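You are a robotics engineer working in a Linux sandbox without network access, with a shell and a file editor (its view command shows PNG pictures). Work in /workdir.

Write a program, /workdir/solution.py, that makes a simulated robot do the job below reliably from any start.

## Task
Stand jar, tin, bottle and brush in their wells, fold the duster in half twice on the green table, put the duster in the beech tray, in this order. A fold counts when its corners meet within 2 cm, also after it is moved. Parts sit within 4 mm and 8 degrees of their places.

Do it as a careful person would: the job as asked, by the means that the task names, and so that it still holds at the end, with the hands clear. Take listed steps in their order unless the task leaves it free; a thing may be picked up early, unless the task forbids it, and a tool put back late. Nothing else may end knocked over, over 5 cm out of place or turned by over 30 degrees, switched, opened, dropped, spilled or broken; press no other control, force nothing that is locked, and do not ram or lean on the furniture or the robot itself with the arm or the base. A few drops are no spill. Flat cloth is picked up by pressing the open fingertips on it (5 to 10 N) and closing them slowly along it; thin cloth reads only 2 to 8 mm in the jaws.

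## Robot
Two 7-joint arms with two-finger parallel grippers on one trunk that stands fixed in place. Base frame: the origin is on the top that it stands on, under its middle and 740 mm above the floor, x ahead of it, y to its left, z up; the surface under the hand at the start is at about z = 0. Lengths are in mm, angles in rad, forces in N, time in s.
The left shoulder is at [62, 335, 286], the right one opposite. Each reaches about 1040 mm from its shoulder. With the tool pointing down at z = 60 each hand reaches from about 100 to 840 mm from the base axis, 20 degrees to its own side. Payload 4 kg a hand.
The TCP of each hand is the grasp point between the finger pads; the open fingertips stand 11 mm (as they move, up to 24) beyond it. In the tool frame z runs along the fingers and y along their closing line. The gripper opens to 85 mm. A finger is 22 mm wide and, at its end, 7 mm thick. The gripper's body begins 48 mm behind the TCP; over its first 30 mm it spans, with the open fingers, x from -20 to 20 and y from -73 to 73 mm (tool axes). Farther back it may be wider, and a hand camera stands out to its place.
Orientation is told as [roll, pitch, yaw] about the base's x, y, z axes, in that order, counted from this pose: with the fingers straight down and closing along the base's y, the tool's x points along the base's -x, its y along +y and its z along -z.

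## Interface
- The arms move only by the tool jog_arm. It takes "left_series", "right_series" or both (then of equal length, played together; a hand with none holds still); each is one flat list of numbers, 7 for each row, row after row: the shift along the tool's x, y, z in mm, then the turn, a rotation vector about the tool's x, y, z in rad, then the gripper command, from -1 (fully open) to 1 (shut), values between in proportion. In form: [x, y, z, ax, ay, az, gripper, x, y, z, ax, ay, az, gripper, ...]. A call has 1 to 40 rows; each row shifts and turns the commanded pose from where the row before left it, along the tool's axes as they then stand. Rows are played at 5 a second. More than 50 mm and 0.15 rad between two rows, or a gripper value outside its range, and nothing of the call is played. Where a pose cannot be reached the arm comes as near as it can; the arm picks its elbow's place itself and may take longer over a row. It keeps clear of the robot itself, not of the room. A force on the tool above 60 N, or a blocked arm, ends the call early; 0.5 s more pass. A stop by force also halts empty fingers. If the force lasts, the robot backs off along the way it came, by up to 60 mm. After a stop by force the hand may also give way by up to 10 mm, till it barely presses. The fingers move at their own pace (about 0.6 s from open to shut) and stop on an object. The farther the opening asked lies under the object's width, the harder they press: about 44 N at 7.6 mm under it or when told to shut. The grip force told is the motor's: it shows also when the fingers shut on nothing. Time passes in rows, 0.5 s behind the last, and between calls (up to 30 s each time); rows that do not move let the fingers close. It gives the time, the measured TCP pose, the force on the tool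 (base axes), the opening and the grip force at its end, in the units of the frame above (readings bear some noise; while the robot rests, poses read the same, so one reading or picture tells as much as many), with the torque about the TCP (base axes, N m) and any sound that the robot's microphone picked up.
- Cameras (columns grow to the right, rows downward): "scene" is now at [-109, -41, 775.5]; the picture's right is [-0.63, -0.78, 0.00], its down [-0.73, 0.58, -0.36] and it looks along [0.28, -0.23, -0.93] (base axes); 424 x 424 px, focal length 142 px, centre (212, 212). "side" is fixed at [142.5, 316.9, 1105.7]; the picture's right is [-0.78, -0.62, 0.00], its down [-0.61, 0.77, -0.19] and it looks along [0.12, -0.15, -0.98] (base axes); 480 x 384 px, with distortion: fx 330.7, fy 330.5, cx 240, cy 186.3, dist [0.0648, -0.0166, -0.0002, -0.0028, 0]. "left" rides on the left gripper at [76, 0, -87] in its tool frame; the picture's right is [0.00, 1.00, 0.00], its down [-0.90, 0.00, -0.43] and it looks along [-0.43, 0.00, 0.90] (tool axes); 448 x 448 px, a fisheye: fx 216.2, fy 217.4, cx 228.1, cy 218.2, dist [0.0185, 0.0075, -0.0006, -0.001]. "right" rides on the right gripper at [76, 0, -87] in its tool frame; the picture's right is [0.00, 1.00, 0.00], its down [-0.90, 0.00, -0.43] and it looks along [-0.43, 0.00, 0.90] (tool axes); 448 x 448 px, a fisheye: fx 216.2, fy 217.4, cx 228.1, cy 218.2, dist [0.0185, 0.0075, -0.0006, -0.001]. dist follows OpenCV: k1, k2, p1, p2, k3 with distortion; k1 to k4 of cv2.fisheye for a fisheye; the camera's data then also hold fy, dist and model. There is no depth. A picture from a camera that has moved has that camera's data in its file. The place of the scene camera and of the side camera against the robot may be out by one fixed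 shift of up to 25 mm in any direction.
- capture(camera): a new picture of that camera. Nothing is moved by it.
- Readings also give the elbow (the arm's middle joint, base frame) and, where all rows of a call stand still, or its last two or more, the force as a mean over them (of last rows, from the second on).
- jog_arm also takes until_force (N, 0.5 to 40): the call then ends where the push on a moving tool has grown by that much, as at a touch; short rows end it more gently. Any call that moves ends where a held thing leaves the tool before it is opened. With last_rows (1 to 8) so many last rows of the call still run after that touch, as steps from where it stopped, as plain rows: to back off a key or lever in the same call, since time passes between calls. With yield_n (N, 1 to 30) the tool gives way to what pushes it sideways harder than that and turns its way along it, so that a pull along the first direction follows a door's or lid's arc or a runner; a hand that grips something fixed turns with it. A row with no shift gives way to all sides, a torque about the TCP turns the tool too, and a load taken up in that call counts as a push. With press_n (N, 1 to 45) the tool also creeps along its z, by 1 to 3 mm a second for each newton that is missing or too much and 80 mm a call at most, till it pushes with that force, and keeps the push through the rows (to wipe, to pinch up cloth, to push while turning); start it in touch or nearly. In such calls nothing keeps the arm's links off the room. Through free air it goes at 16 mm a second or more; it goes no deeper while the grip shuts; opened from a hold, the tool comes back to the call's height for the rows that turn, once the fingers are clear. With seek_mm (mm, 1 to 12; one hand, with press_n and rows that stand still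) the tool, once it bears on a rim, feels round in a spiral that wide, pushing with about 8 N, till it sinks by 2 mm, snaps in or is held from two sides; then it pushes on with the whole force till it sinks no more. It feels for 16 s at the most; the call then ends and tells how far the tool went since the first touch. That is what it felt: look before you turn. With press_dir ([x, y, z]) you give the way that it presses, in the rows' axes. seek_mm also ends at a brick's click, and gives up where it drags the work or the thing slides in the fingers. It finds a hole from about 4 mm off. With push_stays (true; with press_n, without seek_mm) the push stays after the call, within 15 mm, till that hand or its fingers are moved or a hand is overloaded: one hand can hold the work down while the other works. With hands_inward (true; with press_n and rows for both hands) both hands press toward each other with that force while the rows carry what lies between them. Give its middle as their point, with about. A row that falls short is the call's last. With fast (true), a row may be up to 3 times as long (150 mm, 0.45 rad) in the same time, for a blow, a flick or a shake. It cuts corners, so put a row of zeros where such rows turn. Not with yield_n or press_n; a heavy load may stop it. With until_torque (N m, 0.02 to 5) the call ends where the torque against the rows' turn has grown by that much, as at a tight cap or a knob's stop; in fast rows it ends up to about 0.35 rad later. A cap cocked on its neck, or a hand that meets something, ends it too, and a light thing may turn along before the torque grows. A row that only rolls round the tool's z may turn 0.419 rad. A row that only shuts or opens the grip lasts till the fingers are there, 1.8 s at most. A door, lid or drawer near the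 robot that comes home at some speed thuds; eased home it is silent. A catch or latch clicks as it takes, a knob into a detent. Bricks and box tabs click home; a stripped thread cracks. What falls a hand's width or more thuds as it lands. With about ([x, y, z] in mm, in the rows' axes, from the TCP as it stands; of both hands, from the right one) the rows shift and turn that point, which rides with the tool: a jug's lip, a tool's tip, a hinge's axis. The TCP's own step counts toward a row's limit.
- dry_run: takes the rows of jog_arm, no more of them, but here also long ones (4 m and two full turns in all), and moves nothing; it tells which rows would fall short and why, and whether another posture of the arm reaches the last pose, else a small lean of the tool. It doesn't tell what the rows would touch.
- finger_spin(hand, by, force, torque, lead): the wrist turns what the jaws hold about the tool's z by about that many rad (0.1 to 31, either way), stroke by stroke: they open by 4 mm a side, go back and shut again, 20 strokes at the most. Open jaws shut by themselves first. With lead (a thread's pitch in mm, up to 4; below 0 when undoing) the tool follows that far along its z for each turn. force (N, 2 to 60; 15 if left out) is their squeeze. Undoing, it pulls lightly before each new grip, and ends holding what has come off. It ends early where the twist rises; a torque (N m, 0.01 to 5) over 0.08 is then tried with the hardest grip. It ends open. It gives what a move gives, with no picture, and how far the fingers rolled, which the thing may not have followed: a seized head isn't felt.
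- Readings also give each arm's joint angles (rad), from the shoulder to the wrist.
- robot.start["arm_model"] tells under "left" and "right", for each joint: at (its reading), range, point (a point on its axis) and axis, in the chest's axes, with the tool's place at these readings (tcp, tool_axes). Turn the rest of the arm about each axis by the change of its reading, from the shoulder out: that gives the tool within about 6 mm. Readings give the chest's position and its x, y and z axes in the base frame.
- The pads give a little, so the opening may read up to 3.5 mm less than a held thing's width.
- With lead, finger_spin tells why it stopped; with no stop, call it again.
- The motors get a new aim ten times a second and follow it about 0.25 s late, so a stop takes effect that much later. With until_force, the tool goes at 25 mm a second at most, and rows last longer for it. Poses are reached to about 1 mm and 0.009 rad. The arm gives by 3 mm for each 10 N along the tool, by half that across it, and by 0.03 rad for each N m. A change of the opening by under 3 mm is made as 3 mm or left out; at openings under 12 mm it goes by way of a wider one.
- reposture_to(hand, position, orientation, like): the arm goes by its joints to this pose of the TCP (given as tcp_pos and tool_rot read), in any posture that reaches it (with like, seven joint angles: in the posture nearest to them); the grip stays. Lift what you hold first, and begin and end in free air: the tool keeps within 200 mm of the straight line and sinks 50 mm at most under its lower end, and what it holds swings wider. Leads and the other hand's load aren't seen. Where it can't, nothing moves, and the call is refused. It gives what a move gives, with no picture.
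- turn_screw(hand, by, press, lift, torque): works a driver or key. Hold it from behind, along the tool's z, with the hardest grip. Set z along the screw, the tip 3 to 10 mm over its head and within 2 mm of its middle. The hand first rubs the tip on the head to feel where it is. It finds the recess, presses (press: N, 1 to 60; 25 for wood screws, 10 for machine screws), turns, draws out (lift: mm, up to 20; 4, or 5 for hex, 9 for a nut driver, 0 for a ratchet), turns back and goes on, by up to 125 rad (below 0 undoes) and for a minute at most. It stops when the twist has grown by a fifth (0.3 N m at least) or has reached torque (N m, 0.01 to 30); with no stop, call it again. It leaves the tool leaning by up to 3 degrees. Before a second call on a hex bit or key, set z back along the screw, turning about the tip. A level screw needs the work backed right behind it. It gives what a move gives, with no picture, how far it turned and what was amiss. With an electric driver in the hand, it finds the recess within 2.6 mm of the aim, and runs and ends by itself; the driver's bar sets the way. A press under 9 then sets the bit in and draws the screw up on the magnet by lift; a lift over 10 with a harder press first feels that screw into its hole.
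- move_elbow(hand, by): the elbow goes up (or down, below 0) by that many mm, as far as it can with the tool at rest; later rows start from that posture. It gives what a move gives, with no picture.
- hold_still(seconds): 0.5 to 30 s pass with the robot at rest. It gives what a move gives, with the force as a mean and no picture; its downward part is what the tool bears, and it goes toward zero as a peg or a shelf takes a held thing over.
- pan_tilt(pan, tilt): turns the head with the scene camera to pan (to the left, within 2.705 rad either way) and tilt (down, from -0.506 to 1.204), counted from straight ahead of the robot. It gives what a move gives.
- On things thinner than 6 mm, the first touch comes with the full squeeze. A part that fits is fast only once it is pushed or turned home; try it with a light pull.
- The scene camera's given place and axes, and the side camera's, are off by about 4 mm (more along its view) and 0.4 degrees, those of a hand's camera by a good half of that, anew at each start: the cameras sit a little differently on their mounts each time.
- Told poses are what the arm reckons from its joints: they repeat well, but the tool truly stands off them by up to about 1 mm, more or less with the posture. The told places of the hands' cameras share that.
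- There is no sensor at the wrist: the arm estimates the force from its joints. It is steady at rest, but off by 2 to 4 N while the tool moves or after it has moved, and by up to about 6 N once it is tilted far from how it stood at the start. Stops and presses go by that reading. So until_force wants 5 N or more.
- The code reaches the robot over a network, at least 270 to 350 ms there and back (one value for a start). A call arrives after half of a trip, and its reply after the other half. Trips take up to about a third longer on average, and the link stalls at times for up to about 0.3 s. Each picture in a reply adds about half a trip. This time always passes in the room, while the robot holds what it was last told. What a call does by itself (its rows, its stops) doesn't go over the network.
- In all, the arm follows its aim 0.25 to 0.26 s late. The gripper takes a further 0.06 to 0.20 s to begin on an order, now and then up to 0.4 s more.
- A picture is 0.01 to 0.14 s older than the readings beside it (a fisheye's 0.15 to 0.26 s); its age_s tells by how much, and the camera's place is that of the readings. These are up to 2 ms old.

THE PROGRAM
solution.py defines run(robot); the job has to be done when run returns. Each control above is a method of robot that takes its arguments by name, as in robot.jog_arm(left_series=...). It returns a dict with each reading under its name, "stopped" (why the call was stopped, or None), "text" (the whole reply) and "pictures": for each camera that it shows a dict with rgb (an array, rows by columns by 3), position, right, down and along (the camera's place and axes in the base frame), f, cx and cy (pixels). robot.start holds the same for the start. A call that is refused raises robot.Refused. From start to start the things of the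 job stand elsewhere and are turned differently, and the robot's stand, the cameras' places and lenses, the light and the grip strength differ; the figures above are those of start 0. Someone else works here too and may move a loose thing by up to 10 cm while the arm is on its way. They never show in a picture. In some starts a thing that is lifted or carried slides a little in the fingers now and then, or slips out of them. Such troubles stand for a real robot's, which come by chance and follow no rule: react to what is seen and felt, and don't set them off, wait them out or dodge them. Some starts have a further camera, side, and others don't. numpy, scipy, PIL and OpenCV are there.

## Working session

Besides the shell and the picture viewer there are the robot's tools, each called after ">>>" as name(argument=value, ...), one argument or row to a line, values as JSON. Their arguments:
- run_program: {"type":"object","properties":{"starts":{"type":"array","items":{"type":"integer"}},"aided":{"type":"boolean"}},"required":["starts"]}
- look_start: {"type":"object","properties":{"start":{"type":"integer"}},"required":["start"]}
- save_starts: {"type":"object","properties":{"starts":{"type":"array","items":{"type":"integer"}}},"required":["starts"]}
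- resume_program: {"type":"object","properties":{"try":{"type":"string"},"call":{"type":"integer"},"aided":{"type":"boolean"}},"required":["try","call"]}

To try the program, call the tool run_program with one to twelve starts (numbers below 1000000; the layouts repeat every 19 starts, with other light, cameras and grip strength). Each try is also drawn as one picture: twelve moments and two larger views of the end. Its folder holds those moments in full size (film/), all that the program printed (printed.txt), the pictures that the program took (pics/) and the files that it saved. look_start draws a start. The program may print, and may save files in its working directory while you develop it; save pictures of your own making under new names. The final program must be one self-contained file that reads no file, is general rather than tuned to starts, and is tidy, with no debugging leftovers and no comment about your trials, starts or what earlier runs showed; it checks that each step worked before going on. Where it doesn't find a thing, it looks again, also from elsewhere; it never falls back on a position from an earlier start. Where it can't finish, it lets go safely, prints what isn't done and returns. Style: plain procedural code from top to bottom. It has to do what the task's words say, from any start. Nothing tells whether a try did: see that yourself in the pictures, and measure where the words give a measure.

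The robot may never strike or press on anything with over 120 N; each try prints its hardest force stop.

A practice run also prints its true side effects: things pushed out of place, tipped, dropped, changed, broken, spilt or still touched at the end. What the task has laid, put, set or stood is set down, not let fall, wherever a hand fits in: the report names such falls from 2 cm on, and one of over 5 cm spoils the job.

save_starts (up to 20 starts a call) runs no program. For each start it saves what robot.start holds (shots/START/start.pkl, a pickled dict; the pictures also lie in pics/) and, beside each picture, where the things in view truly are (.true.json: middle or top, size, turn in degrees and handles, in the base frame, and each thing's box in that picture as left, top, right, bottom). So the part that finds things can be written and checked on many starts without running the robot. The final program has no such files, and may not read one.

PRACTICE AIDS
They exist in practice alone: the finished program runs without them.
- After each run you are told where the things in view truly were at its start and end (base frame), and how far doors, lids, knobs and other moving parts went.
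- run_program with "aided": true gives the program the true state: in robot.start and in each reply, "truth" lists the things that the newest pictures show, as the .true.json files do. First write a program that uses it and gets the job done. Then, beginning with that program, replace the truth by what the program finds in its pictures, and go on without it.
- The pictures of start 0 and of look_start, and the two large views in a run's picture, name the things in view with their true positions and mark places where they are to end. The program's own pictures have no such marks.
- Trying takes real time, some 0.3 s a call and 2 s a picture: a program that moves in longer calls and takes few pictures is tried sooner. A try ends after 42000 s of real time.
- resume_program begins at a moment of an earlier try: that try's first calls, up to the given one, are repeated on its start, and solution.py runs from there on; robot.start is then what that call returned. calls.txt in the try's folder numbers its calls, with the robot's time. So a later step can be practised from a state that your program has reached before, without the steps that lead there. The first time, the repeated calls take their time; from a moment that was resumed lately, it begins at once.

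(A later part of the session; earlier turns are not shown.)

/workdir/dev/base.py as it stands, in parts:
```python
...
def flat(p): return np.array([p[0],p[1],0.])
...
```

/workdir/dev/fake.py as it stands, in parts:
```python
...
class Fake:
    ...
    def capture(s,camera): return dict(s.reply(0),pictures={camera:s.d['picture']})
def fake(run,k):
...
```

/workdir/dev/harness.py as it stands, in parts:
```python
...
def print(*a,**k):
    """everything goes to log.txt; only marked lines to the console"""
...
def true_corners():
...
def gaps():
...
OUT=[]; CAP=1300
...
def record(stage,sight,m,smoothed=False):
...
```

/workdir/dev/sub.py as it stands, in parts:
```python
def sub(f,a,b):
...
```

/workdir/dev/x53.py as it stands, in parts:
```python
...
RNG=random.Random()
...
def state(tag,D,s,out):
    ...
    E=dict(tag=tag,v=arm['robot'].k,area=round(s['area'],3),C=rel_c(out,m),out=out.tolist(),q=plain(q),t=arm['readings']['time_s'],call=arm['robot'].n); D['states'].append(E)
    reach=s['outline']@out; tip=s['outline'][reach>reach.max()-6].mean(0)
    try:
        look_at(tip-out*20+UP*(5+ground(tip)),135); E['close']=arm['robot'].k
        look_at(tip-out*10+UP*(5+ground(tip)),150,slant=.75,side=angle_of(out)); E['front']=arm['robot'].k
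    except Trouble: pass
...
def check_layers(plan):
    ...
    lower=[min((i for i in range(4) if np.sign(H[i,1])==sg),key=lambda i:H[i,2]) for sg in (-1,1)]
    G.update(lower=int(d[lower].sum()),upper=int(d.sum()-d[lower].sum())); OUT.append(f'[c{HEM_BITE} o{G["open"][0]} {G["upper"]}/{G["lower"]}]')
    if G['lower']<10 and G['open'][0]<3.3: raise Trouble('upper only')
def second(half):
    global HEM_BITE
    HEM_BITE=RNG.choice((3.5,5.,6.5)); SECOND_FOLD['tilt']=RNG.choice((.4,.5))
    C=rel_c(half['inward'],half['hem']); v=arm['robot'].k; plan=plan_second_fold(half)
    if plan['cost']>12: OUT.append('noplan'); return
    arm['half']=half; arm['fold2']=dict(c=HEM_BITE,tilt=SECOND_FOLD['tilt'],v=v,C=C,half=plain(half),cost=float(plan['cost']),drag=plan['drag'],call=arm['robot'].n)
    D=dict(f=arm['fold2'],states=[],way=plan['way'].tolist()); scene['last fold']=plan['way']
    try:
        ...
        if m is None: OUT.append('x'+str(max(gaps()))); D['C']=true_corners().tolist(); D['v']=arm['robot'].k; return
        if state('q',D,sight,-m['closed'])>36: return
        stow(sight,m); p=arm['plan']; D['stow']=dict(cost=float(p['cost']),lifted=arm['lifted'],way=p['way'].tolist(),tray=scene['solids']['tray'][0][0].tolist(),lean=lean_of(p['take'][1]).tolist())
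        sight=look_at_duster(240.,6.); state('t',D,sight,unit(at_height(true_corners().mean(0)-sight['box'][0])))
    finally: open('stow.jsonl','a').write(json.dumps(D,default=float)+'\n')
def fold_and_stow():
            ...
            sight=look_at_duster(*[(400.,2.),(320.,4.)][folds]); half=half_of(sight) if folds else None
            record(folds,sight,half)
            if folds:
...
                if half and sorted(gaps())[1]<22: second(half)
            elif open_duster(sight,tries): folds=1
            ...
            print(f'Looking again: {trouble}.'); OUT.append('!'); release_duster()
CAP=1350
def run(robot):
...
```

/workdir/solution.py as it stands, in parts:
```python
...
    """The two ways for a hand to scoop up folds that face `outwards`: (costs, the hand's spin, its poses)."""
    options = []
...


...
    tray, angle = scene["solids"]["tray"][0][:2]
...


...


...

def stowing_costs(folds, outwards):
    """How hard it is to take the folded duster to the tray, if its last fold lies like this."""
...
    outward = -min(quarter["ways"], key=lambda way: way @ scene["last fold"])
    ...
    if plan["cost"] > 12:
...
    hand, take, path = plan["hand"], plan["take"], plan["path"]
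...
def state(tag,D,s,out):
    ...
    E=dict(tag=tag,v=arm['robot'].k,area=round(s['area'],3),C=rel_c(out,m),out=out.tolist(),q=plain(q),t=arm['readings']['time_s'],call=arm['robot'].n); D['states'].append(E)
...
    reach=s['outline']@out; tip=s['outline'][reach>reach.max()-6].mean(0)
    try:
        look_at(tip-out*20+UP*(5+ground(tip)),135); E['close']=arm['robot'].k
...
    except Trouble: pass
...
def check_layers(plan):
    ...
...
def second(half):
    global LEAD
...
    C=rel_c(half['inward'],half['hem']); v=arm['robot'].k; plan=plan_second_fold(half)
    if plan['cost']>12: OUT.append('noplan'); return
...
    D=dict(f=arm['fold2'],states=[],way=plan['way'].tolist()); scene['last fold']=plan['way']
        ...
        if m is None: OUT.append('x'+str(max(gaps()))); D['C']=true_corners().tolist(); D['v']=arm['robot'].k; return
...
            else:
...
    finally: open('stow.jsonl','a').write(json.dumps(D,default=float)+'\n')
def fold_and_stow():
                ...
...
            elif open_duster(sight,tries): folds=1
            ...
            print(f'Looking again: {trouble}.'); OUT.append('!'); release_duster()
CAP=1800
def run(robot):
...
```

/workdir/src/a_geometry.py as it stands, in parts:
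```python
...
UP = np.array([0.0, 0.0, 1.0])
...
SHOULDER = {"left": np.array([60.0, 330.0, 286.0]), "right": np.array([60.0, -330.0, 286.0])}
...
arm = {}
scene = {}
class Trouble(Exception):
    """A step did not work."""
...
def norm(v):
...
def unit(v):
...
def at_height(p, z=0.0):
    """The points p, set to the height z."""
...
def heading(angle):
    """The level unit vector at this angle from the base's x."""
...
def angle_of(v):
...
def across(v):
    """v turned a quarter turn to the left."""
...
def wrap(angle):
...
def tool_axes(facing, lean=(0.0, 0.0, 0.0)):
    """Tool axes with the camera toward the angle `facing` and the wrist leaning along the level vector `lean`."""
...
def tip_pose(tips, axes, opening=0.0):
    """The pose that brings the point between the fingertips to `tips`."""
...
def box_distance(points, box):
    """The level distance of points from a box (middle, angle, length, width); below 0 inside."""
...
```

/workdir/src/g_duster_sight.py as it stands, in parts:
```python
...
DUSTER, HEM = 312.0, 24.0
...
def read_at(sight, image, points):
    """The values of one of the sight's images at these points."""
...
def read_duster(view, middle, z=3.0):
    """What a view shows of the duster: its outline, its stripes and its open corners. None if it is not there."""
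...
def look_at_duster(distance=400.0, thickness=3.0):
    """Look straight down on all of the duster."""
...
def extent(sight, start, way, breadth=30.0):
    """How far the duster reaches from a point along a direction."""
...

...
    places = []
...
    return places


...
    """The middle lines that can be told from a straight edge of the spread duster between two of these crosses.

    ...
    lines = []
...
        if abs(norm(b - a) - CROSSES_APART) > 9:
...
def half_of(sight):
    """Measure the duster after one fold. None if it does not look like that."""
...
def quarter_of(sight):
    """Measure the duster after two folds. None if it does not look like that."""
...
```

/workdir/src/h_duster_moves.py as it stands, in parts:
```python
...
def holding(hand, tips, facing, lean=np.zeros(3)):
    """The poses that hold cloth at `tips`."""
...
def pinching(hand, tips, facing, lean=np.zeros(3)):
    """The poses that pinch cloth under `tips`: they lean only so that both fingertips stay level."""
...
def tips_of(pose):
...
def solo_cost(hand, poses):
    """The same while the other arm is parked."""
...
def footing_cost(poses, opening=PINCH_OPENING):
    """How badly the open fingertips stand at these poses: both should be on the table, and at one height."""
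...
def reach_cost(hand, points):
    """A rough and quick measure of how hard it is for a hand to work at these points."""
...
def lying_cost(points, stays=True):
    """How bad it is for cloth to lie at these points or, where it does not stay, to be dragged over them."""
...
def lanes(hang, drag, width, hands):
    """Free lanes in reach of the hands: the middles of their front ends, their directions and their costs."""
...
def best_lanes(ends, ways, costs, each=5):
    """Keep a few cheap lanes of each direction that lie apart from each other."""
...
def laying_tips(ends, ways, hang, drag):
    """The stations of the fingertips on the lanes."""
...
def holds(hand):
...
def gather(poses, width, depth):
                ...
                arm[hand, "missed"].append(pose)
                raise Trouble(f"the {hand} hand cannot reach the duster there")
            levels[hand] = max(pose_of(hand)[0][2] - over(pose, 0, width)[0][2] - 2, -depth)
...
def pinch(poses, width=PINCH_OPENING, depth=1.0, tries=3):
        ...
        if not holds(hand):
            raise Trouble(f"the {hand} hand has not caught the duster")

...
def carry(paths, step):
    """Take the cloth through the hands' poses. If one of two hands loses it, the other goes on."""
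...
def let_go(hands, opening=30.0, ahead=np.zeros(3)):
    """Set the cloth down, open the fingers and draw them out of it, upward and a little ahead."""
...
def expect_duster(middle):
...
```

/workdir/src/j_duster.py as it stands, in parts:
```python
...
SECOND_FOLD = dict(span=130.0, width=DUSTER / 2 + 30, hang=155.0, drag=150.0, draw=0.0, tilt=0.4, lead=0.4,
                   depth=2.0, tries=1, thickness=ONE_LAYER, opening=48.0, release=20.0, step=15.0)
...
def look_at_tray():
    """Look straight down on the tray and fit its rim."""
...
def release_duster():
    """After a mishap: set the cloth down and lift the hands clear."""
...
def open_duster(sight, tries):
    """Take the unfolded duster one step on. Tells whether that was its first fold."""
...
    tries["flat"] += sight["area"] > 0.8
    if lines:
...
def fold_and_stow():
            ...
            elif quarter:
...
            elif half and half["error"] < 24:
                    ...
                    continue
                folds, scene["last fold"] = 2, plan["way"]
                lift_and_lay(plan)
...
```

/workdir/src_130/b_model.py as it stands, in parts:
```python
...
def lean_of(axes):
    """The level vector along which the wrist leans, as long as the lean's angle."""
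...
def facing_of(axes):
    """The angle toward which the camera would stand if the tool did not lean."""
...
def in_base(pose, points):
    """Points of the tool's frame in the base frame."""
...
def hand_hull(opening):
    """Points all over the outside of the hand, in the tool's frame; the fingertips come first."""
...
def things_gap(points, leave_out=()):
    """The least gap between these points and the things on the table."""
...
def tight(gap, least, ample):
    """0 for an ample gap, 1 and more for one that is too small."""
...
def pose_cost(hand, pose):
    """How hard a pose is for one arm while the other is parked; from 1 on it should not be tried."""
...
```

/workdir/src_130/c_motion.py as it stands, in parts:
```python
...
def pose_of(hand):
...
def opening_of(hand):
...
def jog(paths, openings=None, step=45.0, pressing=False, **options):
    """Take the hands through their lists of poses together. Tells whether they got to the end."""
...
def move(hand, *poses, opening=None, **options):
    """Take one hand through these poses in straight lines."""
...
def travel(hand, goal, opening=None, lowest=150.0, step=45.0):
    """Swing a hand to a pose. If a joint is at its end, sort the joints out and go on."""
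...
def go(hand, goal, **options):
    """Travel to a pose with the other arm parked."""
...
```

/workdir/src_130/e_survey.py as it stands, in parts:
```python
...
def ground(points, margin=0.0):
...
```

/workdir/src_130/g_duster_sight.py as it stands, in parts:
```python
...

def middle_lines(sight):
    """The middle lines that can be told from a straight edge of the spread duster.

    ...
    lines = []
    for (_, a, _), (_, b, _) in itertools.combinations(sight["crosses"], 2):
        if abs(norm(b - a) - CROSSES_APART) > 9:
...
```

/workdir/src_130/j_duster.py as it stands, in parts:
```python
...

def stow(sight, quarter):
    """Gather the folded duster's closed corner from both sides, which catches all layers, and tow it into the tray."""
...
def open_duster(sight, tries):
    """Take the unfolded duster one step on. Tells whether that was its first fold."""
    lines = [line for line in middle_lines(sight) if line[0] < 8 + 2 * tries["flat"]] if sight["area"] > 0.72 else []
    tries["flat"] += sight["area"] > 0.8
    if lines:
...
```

```bash
cd /workdir; cat > src/i_stow.py <<'E'


# ---------------------------------------------------------------- carrying the folded duster

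# The folded duster is carried by the middle of its last fold, from which its layers hang as they did in the folding.
# One fingertip stands this far inside the fold. The other starts this far outside it, and scoops the fold up.
SCOOP_INSET, SCOOP_OUTSET = 30.0, 10.0
CARRYING_HEIGHT = 265.0
# The ways of the fingertips, as distances along the duster and heights: up from the scoop; into the tray, from its middle.
PEELING = np.array([(-8.0, 60), (-35, 105), (-80, 140), (-110, 165), (-110, CARRYING_HEIGHT)])
STOWING = np.array([(-190.0, CARRYING_HEIGHT), (-190, 152), (-100, 135), (-50, 110), (0, 75), (33, 45), (56, 14)])
LEAD = 0.2


def scoops(hand, folds, outwards, outset=SCOOP_OUTSET):
    """The two ways for a hand to scoop up folds that face `outwards`: (costs, the hand's spin, its poses)."""
    options = []
    for spin in (-np.pi / 2, np.pi / 2):
        poses = pinching(hand, folds + outwards * (outset - SCOOP_INSET) / 2, angle_of(outwards) + spin)
        options.append((solo_cost(hand, poses) + footing_cost(poses) + 2 * norm(lean_of(poses[1])) ** 2, spin, poses))
    return options


def tray_lanes():
    """The four ways to draw the duster over the tray's rim and lay it down: the stations, the directions, the costs."""
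    tray, angle = scene["solids"]["tray"][0][:2]
    ways = heading(angle + np.arange(4) * np.pi / 2)[:, None]
    outside = tray - ways * np.repeat([145, 190, 235], 3)[:, None] + across(ways) * np.tile([-80, 0, 80], 3)[:, None]
    return at_height(tray + ways * STOWING[:, :1], STOWING[:, 1]), ways[:, 0], lying_cost(outside, False)


def table_lanes(hand):
    """The same for laying it on the table again."""
    ends, ways, costs = lanes(140.0, 110.0, DUSTER / 2 + 30, [hand])
    costs = costs + reach_cost(hand, ends) + reach_cost(hand, ends - ways * 250) + norm(ends - scene["solids"]["duster"][0][0]) / 3000
    ends, ways, costs = best_lanes(ends, ways, costs)
    tips = laying_tips(ends - ways * 15, ways, 128.0, 110.0)
    return np.concatenate([at_height(tips[:, :1], CARRYING_HEIGHT), tips], 1), ways, costs + stowing_costs(ends, ways) / 2


def plan_laying(hand, spin, sway, tips, ways, costs):
    """The best of these lanes for a hand that holds the duster with this spin, leaning by `sway` along the fold."""
    leans = ways[:, None] * np.linspace(0, LEAD, tips.shape[1])[:, None] + across(ways)[:, None] * sway
    paths = holding(hand, tips, angle_of(ways)[:, None] + spin, leans)
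    costs = (costs + 2 * norm(lean_of(paths[1][:, -1]) - leans[:, -1]) ** 2
             + np.max(pose_cost(hand, paths) + 0.03 * wrap(facing_of(paths[1]) - angle_of(tips - SHOULDER[hand])) ** 2
                      + tight(things_gap(in_base(paths, hand_hull(30)), ("duster", "board", "tray")), 8, 30), -1))
    best = np.argmin(costs)
    return dict(cost=costs[best], way=ways[best], path=(paths[0][best], paths[1][best]))


def stowing_costs(folds, outwards):
    """How hard it is to take the folded duster to the tray, if its last fold lies like this."""
    return np.min([costs + plan_laying(hand, spin, 0.0, *tray_lanes())["cost"]
                   for hand in HANDS for costs, spin, _ in scoops(hand, folds, outwards)], 0)


def plan_carry(fold, outward, to_tray, turned_over):
    """Plan to scoop up the fold and lay the duster in the tray or on the table, with the same face up or with the other."""
    outset = SCOOP_OUTSET
    if ground(fold - outward * DUSTER / 4) == TRAY_FLOOR:
        outset = np.clip(-box_distance(fold, scene["solids"]["tray"][0]) - 21, 0, SCOOP_OUTSET)
    best, sign = {"cost": np.inf}, -1 if turned_over else 1
    for hand in HANDS:
        options = [option for option in scoops(hand, fold, outward, outset) if option[0] < min(best["cost"], 12)]
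        free = options and (tray_lanes() if to_tray else table_lanes(hand))
        for cost, spin, take in options:
            plan = plan_laying(hand, sign * spin, sign * lean_of(take[1]) @ across(outward), *free)
            plan.update(cost=plan["cost"] + cost, hand=hand, take=take, outward=outward, opening=SCOOP_INSET + outset)
            best = min(best, plan, key=lambda option: option["cost"])
    return best


def scoop(plan):
    """Pick up the fold. The wrist leans outward, so that the inner fingertip stands on the layers and the outer one beside them."""
    hand, take, outward, width = plan["hand"], plan["take"], plan["outward"], plan["opening"]

    def pose(opening, height):
        tilt = min(math.asin(6 / (opening + 7)), 0.2)
        axes = tool_axes(facing_of(take[1]), lean_of(take[1]) + outward * tilt)
        rise = height + (opening / 2 + 7) * math.sin(tilt) + 11 * abs(axes[2, 0])
        return tip_pose(tips_of(take) + outward * (opening - width) / 2 + UP * rise, axes, opening)

    go(hand, pose(width, 90), opening=width)
    if not (move(hand, pose(width, 35)) and move(hand, pose(width, 10), until_force=10)
            and jog({hand: [pose(width, -3)] * 3}, pressing=True)):
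        arm[hand, "missed"].append(take)
        raise Trouble(f"the {hand} hand cannot reach the duster there")
    openings = [*np.arange(width, 0, -5), 0.0, 0.0, 0.0]
    jog({hand: [pose(opening, -3) for opening in openings]}, {hand: openings}, pressing=True)
    jog({hand: [pose(0.0, height) for height in (3, 8, 25)]})
    arm["lifted"] = [opening_of(hand)]  # DEBUG
    print("scooped", opening_of(hand))  # DEBUG
    if not holds(hand):
        raise Trouble(f"the {hand} hand has not caught the duster")


def carry_folded(sight, quarter, to_tray, turned_over):
    """Take the folded duster by its last fold, and lay it in the tray or anew on the table."""
    outward = -min(quarter["ways"], key=lambda way: way @ scene["last fold"])
    plan = plan_carry(sight["box"][0] + outward * extent(sight, sight["box"][0], outward), outward, to_tray, turned_over)
    if plan["cost"] > 12:
        raise Trouble("the folded duster cannot be carried from where it lies")
    hand, take, path = plan["hand"], plan["take"], plan["path"]
    print("stow", round(plan["cost"], 2), hand, lean_of(take[1]).round(2), plan["way"].round(2), plan["opening"])  # DEBUG
    arm["plan"] = plan  # DEBUG
    scoop(plan)
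    tips = at_height(tips_of(pose_of(hand)) + outward * PEELING[:, :1], PEELING[:, 1])
    carry({hand: holding(hand, tips, facing_of(take[1]), lean_of(take[1]))}, 20.0)
    travel(hand, (path[0][0], path[1][0]), lowest=min(path[0][0, 2], pose_of(hand)[0][2]), step=30.0)
    carry({hand: path}, 20.0)
    scene["last fold"] = plan["way"]
    expect_duster(tips_of(pose_of(hand)) - plan["way"] * STOWING[-1, 0])
    let_go([hand], 30.0, plan["way"] * 0.3)
E
cat > /tmp/e.py <<'E'
exec(open('/workdir/dev/sub.py').read())
sub('g_duster_sight.py','def middle_lines(sight):','''def sharp_corners(sight):
    """The crosses of the corners whose tips lie flat. A tip that is curled over would stay so, hidden, in the folds."""
    mask = ndimage.gaussian_filter(sight["mask"].astype(np.float32), 0.5)
    places = []
    for _, place, ways in sight["crosses"]:
        outward = -unit(ways.sum(0))
        lines = place + outward * np.arange(0.5, 50)[:, None] + across(outward) * np.linspace(-14, 14, 15)[:, None, None]
        print("tip", place.round(), read_at(sight, mask, lines).sum(-1).max().round(1))  # DEBUG
        if 27 < read_at(sight, mask, lines).sum(-1).max() < 42:
            places.append(place)
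    return places


def middle_lines(sight, crosses):''')
sub('g_duster_sight.py','''    for (_, a, _), (_, b, _) in itertools.combinations(sight["crosses"], 2):''','''    for a, b in itertools.combinations(crosses, 2):''')
sub('g_duster_sight.py','''can be told from a straight edge of the spread duster.''','''can be told from a straight edge of the spread duster between two of these crosses.''')
sub('j_duster.py','''    lines = [line for line in middle_lines(sight) if line[0] < 8 + 2 * tries["flat"]] if sight["area"] > 0.72 else []
''','''    crosses = sharp_corners(sight) if sight["area"] > 0.8 else []
    lines = [line for line in middle_lines(sight, crosses) if line[0] < 8 + 2 * tries["flat"] and len(crosses) > 3 - tries["flat"] // 6]
''')
sub('j_duster.py','stow(sight, quarter)','carry_folded(sight, quarter, True, False)')
E
python3 /tmp/e.py
cat > dev/x55.py <<'E'
_src=open('/workdir/dev/x53.py').read() if False else None
E
python3 - <<'E'
s=open('/workdir/dev/x53.py').read()
s=s.replace("""        look_at(tip-out*10+UP*(5+ground(tip)),150,slant=.75,side=angle_of(out)); E['front']=arm['robot'].k""","""        look_at(tip-out*10+UP*(5+ground(tip)),160,slant=.75,side=angle_of(-out)); E['back']=arm['robot'].k""")
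s=s.replace("""    reach=s['outline']@out; tip=""","""    scene['solids']['duster']=s['box'],15.
    reach=s['outline']@out; tip=""")
s=s.replace("""    global HEM_BITE
    HEM_BITE=RNG.choice((3.5,5.,6.5)); SECOND_FOLD['tilt']=RNG.choice((.4,.5))""","""    global LEAD
    SECOND_FOLD['lead']=RNG.choice((.4,.62))""")
s=s.replace("dict(c=HEM_BITE,","dict(c=HEM_BITE,lead=SECOND_FOLD['lead'],")
s=s.replace("f'[c{HEM_BITE} o","f'[o").replace("""    if G['lower']<10 and G['open'][0]<3.3: raise Trouble('upper only')""","""    if not 3.3<G['open'][0]<8: raise Trouble('upper only')""")
a=s.index("        if state('q',D,sight,-m['closed'])>36"); b=s.index("    finally: open('stow.jsonl'")
s=s[:a]+"""        g=state('q',D,sight,-m['closed']); D['states'][-1].update(way=plan['way'].tolist())
        for n in range(9):
            if g>45 or arm['readings']['time_s']>CAP+100: break
            to_tray=RNG.random()<(.4 if n==0 else .7); flip=RNG.random()<.6; LEAD=RNG.choice((.2,.5))
            try: carry_folded(sight,m,to_tray,flip)
            except Trouble as t: print(f'Looking again: {t}.'); OUT.append('!'); release_duster(); V=dict(trouble=str(t))
            else:
                p=arm['plan']; V=dict(flip=flip,lead=LEAD,cost=float(p['cost']),lifted=arm['lifted'],opening=float(p['opening']),lean=lean_of(p['take'][1]).tolist(),endlean=lean_of(p['path'][1][-1]).tolist())
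            sight=look_at_duster(240.,6.); m=quarter_of(sight); tray=ground(sight['box'][0])==TRAY_FLOOR
            g=state(('T' if flip else 't') if tray else 'Q' if flip else 'q',D,sight,-m['closed'] if m else unit(at_height(true_corners().mean(0)-sight['box'][0])))
            D['states'][-1].update(V=V,way=scene['last fold'].tolist(),tray=scene['solids']['tray'][0][0].tolist())
            if m is None: OUT.append('none'); break
            if tray: look_at_tray()
"""+s[b:]
s=s.replace('CAP=1350','CAP=1800').replace("sorted(gaps())[1]<22","half['error']<24 and sorted(gaps())[1]<27")
s=s.replace("            record(folds,sight,half)\n","            record(folds,sight,half)\n")
open('/workdir/dev/x55.py','w').write(s)
E
sh dev/build.sh "dev/harness.py dev/x55.py"
cat > /tmp/t.py <<'E'
exec(open('/workdir/dev/fake.py').read())
import time
D=json.loads(open('/workdir/runs/132_start74/stow.jsonl').readline())
for E,way in zip(D['states'],(D['way'],D['stow']['way'])):
  for to_tray,flip in ((True,True),(False,True),(False,False)):
    r=fake('132_start74',E['v']); s=read_duster(capture(r.d['camera']),scene['solids']['duster'][0][0],6.+4*(E['tag']=='t')); q=quarter_of(s); scene['last fold']=np.array(way)
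    t=time.time(); carry_folded(s,q,to_tray,flip); builtins.print(E['tag'],to_tray,flip,round(time.time()-t,1),tips_of(arm['plan']['path']).round()[[0,-1]].tolist(),arm['plan']['cost'],arm['plan']['opening'])
  r=fake('132_start74',E['v']); DD=dict(states=[]); state('q',DD,s,-q['closed']); builtins.print(DD['states'][0].keys(),lean_of(pose_of('left')[1]),lean_of(pose_of('right')[1]),q['closed'])
r=fake('132_start78',66); s=read_duster(capture(r.d['camera']),scene['solids']['duster'][0][0],2.); builtins.print(open_duster(s,dict(flat=0,edges=0,stretches=0)))
r=fake('132_start74',D['f']['v']); s=read_duster(capture(r.d['camera']),scene['solids']['duster'][0][0],4.); second(half_of(s)); builtins.print(OUT)
builtins.print(open('log.txt').read()[-900:])
E
python3 /tmp/t.py
```

```text
q True True 0.1 [[219.0, 774.0, 265.0], [464.0, 755.0, 14.0]] 0.052584338725453914 40.0
q False True 2.1 [[517.0, -13.0, 265.0], [293.0, -142.0, 11.0]] 0.08639980193388719 40.0
q False False 1.9 [[433.0, -347.0, 265.0], [345.0, -104.0, 11.0]] 0.05485467372396969 40.0
dict_keys(['tag', 'v', 'area', 'C', 'out', 'q', 't', 'call', 'close', 'back']) [-0. -0.  0.] [0.31199839 0.6820242  0.        ] [ 0.43901193  0.89848123 -0.        ]
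t True True 0.1 [[219.0, 774.0, 265.0], [464.0, 755.0, 14.0]] 1.0658436746271873 35.360255742654346
t False True 1.2 [[-29.0, 837.0, 265.0], [225.0, 793.0, 11.0]] 1.119889381454939 35.360255742654346
t False False 1.2 [[447.0, 301.0, 265.0], [403.0, 555.0, 11.0]] 1.1375095653017948 35.360255742654346
dict_keys(['tag', 'v', 'area', 'C', 'out', 'q', 't', 'call', 'close', 'back']) [ 0.74367764 -0.097178    0.        ] [0.00429765 0.0081566  0.        ] [ 0.76026501  0.64961305 -0.        ]
FalseTraceback (most recent call last):
  File "/tmp/t.py", line 10, in <module>
    r=fake('132_start74',D['f']['v']); s=read_duster(capture(r.d['camera']),scene['solids']['duster'][0][0],4.); second(half_of(s)); builtins.print(OUT)
                                                                                                                 ~~~~~~^^^^^^^^^^^^
  File "solution", line 2406, in second
  File "solution", line 2182, in look_at_tray
  File "solution", line 779, in find_tray
  File "solution", line 727, in keep_box
Trouble: the tray is not in view
```

```bash
cd /workdir && ls && wc -l src/*.py dev/x55.py dev/harness.py solution.py && cat dev/x55.py
```

```text
__pycache__
dev
log.txt
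out
pics
runs
shots
solution.py
src
src_069
src_096
src_124
src_128
src_130
start0
   107 src/a_geometry.py
   156 src/b_model.py
   216 src/c_motion.py
   213 src/d_vision.py
   260 src/e_survey.py
   316 src/f_items.py
   254 src/g_duster_sight.py
   334 src/h_duster_moves.py
   114 src/i_stow.py
   295 src/j_duster.py
    73 dev/x55.py
   106 dev/harness.py
  2444 solution.py
  4888 total
import random
RNG=random.Random()
def rel_c(way,origin):
    C=true_corners()
    return None if C is None else np.c_[(C-origin)@way,(C-origin)@across(way),C[:,2]].round().astype(int).tolist()
def g3(C): C=np.array(C); return round(max(norm(a-b) for a in C for b in C))
def state(tag,D,s,out):
    q=quarter_of(s); C=true_corners(); m=at_height(C.mean(0))
    E=dict(tag=tag,v=arm['robot'].k,area=round(s['area'],3),C=rel_c(out,m),out=out.tolist(),q=plain(q),t=arm['readings']['time_s'],call=arm['robot'].n); D['states'].append(E)
    scene['solids']['duster']=s['box'],15.
    reach=s['outline']@out; tip=s['outline'][reach>reach.max()-6].mean(0)
    try:
        look_at(tip-out*20+UP*(5+ground(tip)),135); E['close']=arm['robot'].k
        look_at(tip-out*10+UP*(5+ground(tip)),160,slant=.75,side=angle_of(-out)); E['back']=arm['robot'].k
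    except Trouble: pass
    OUT.append(f'{tag}{g3(E["C"])}'); return g3(E['C'])
def check_layers(plan):
    if not plan['tilt']: return
    hand=plan['first']; capture(hand); F=arm['fold2']; F['vg']=arm['robot'].k
    capture('scene'); half=arm['half']; C=rel_c(half['inward'],half['hem'])
    G=F['G']=dict(C=C,open=[opening_of(hand),opening_of(OTHER[hand])],shut=arm['shut'],hand=hand,tilt=float(-lean_of(pose_of(hand)[1])@half['inward']))
    if C is None: return
    H=np.array(F['C']); d=np.abs(H[:,1])-np.abs(np.array(C)[:,1])
    lower=[min((i for i in range(4) if np.sign(H[i,1])==sg),key=lambda i:H[i,2]) for sg in (-1,1)]
    G.update(lower=int(d[lower].sum()),upper=int(d.sum()-d[lower].sum())); OUT.append(f'[o{G["open"][0]} {G["upper"]}/{G["lower"]}]')
    if not 3.3<G['open'][0]<8: raise Trouble('upper only')
def second(half):
    global LEAD
    SECOND_FOLD['lead']=RNG.choice((.4,.62))
    C=rel_c(half['inward'],half['hem']); v=arm['robot'].k; plan=plan_second_fold(half)
    if plan['cost']>12: OUT.append('noplan'); return
    arm['half']=half; arm['fold2']=dict(c=HEM_BITE,lead=SECOND_FOLD['lead'],tilt=SECOND_FOLD['tilt'],v=v,C=C,half=plain(half),cost=float(plan['cost']),drag=plan['drag'],call=arm['robot'].n)
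    D=dict(f=arm['fold2'],states=[],way=plan['way'].tolist()); scene['last fold']=plan['way']
    try:
        lift_and_lay(plan); look_at_tray(); sight=look_at_duster(240.,6.); m=quarter_of(sight)
        if m is None: OUT.append('x'+str(max(gaps()))); D['C']=true_corners().tolist(); D['v']=arm['robot'].k; return
        g=state('q',D,sight,-m['closed']); D['states'][-1].update(way=plan['way'].tolist())
        for n in range(9):
            if g>45 or arm['readings']['time_s']>CAP+100: break
            to_tray=RNG.random()<(.4 if n==0 else .7); flip=RNG.random()<.6; LEAD=RNG.choice((.2,.5))
            try: carry_folded(sight,m,to_tray,flip)
            except Trouble as t: print(f'Looking again: {t}.'); OUT.append('!'); release_duster(); V=dict(trouble=str(t))
            else:
                p=arm['plan']; V=dict(flip=flip,lead=LEAD,cost=float(p['cost']),lifted=arm['lifted'],opening=float(p['opening']),lean=lean_of(p['take'][1]).tolist(),endlean=lean_of(p['path'][1][-1]).tolist())
            sight=look_at_duster(240.,6.); m=quarter_of(sight); tray=ground(sight['box'][0])==TRAY_FLOOR
            g=state(('T' if flip else 't') if tray else 'Q' if flip else 'q',D,sight,-m['closed'] if m else unit(at_height(true_corners().mean(0)-sight['box'][0])))
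            D['states'][-1].update(V=V,way=scene['last fold'].tolist(),tray=scene['solids']['tray'][0][0].tolist())
            if m is None: OUT.append('none'); break
            if tray: look_at_tray()
    finally: open('stow.jsonl','a').write(json.dumps(D,default=float)+'\n')
def fold_and_stow():
    folds,tries=0,dict(flat=0,edges=0,stretches=0)
    while True:
        try:
            sight=look_at_duster(*[(400.,2.),(320.,4.)][folds]); half=half_of(sight) if folds else None
            record(folds,sight,half)
            if folds:
                folds,tries=0,dict(flat=0,edges=0,stretches=0)
                if half and half['error']<24 and sorted(gaps())[1]<27: second(half)
            elif open_duster(sight,tries): folds=1
        except Trouble as trouble:
            print(f'Looking again: {trouble}.'); OUT.append('!'); release_duster()
CAP=1800
def run(robot):
    spy=Spy(robot); spy.quiet=True
    try:
        begin(spy); stand_in_wells(); OUT.append(f'I{arm["readings"]["time_s"]:.0f}')
        for h in HANDS: calibrate(h)
        fold_and_stow()
    except Trouble as t: print('TROUBLE',t)
    except Enough: OUT.append('cap')
    except Exception: print('TROUBLE',traceback.format_exc()[-600:])
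    print('!',' '.join(OUT))
```

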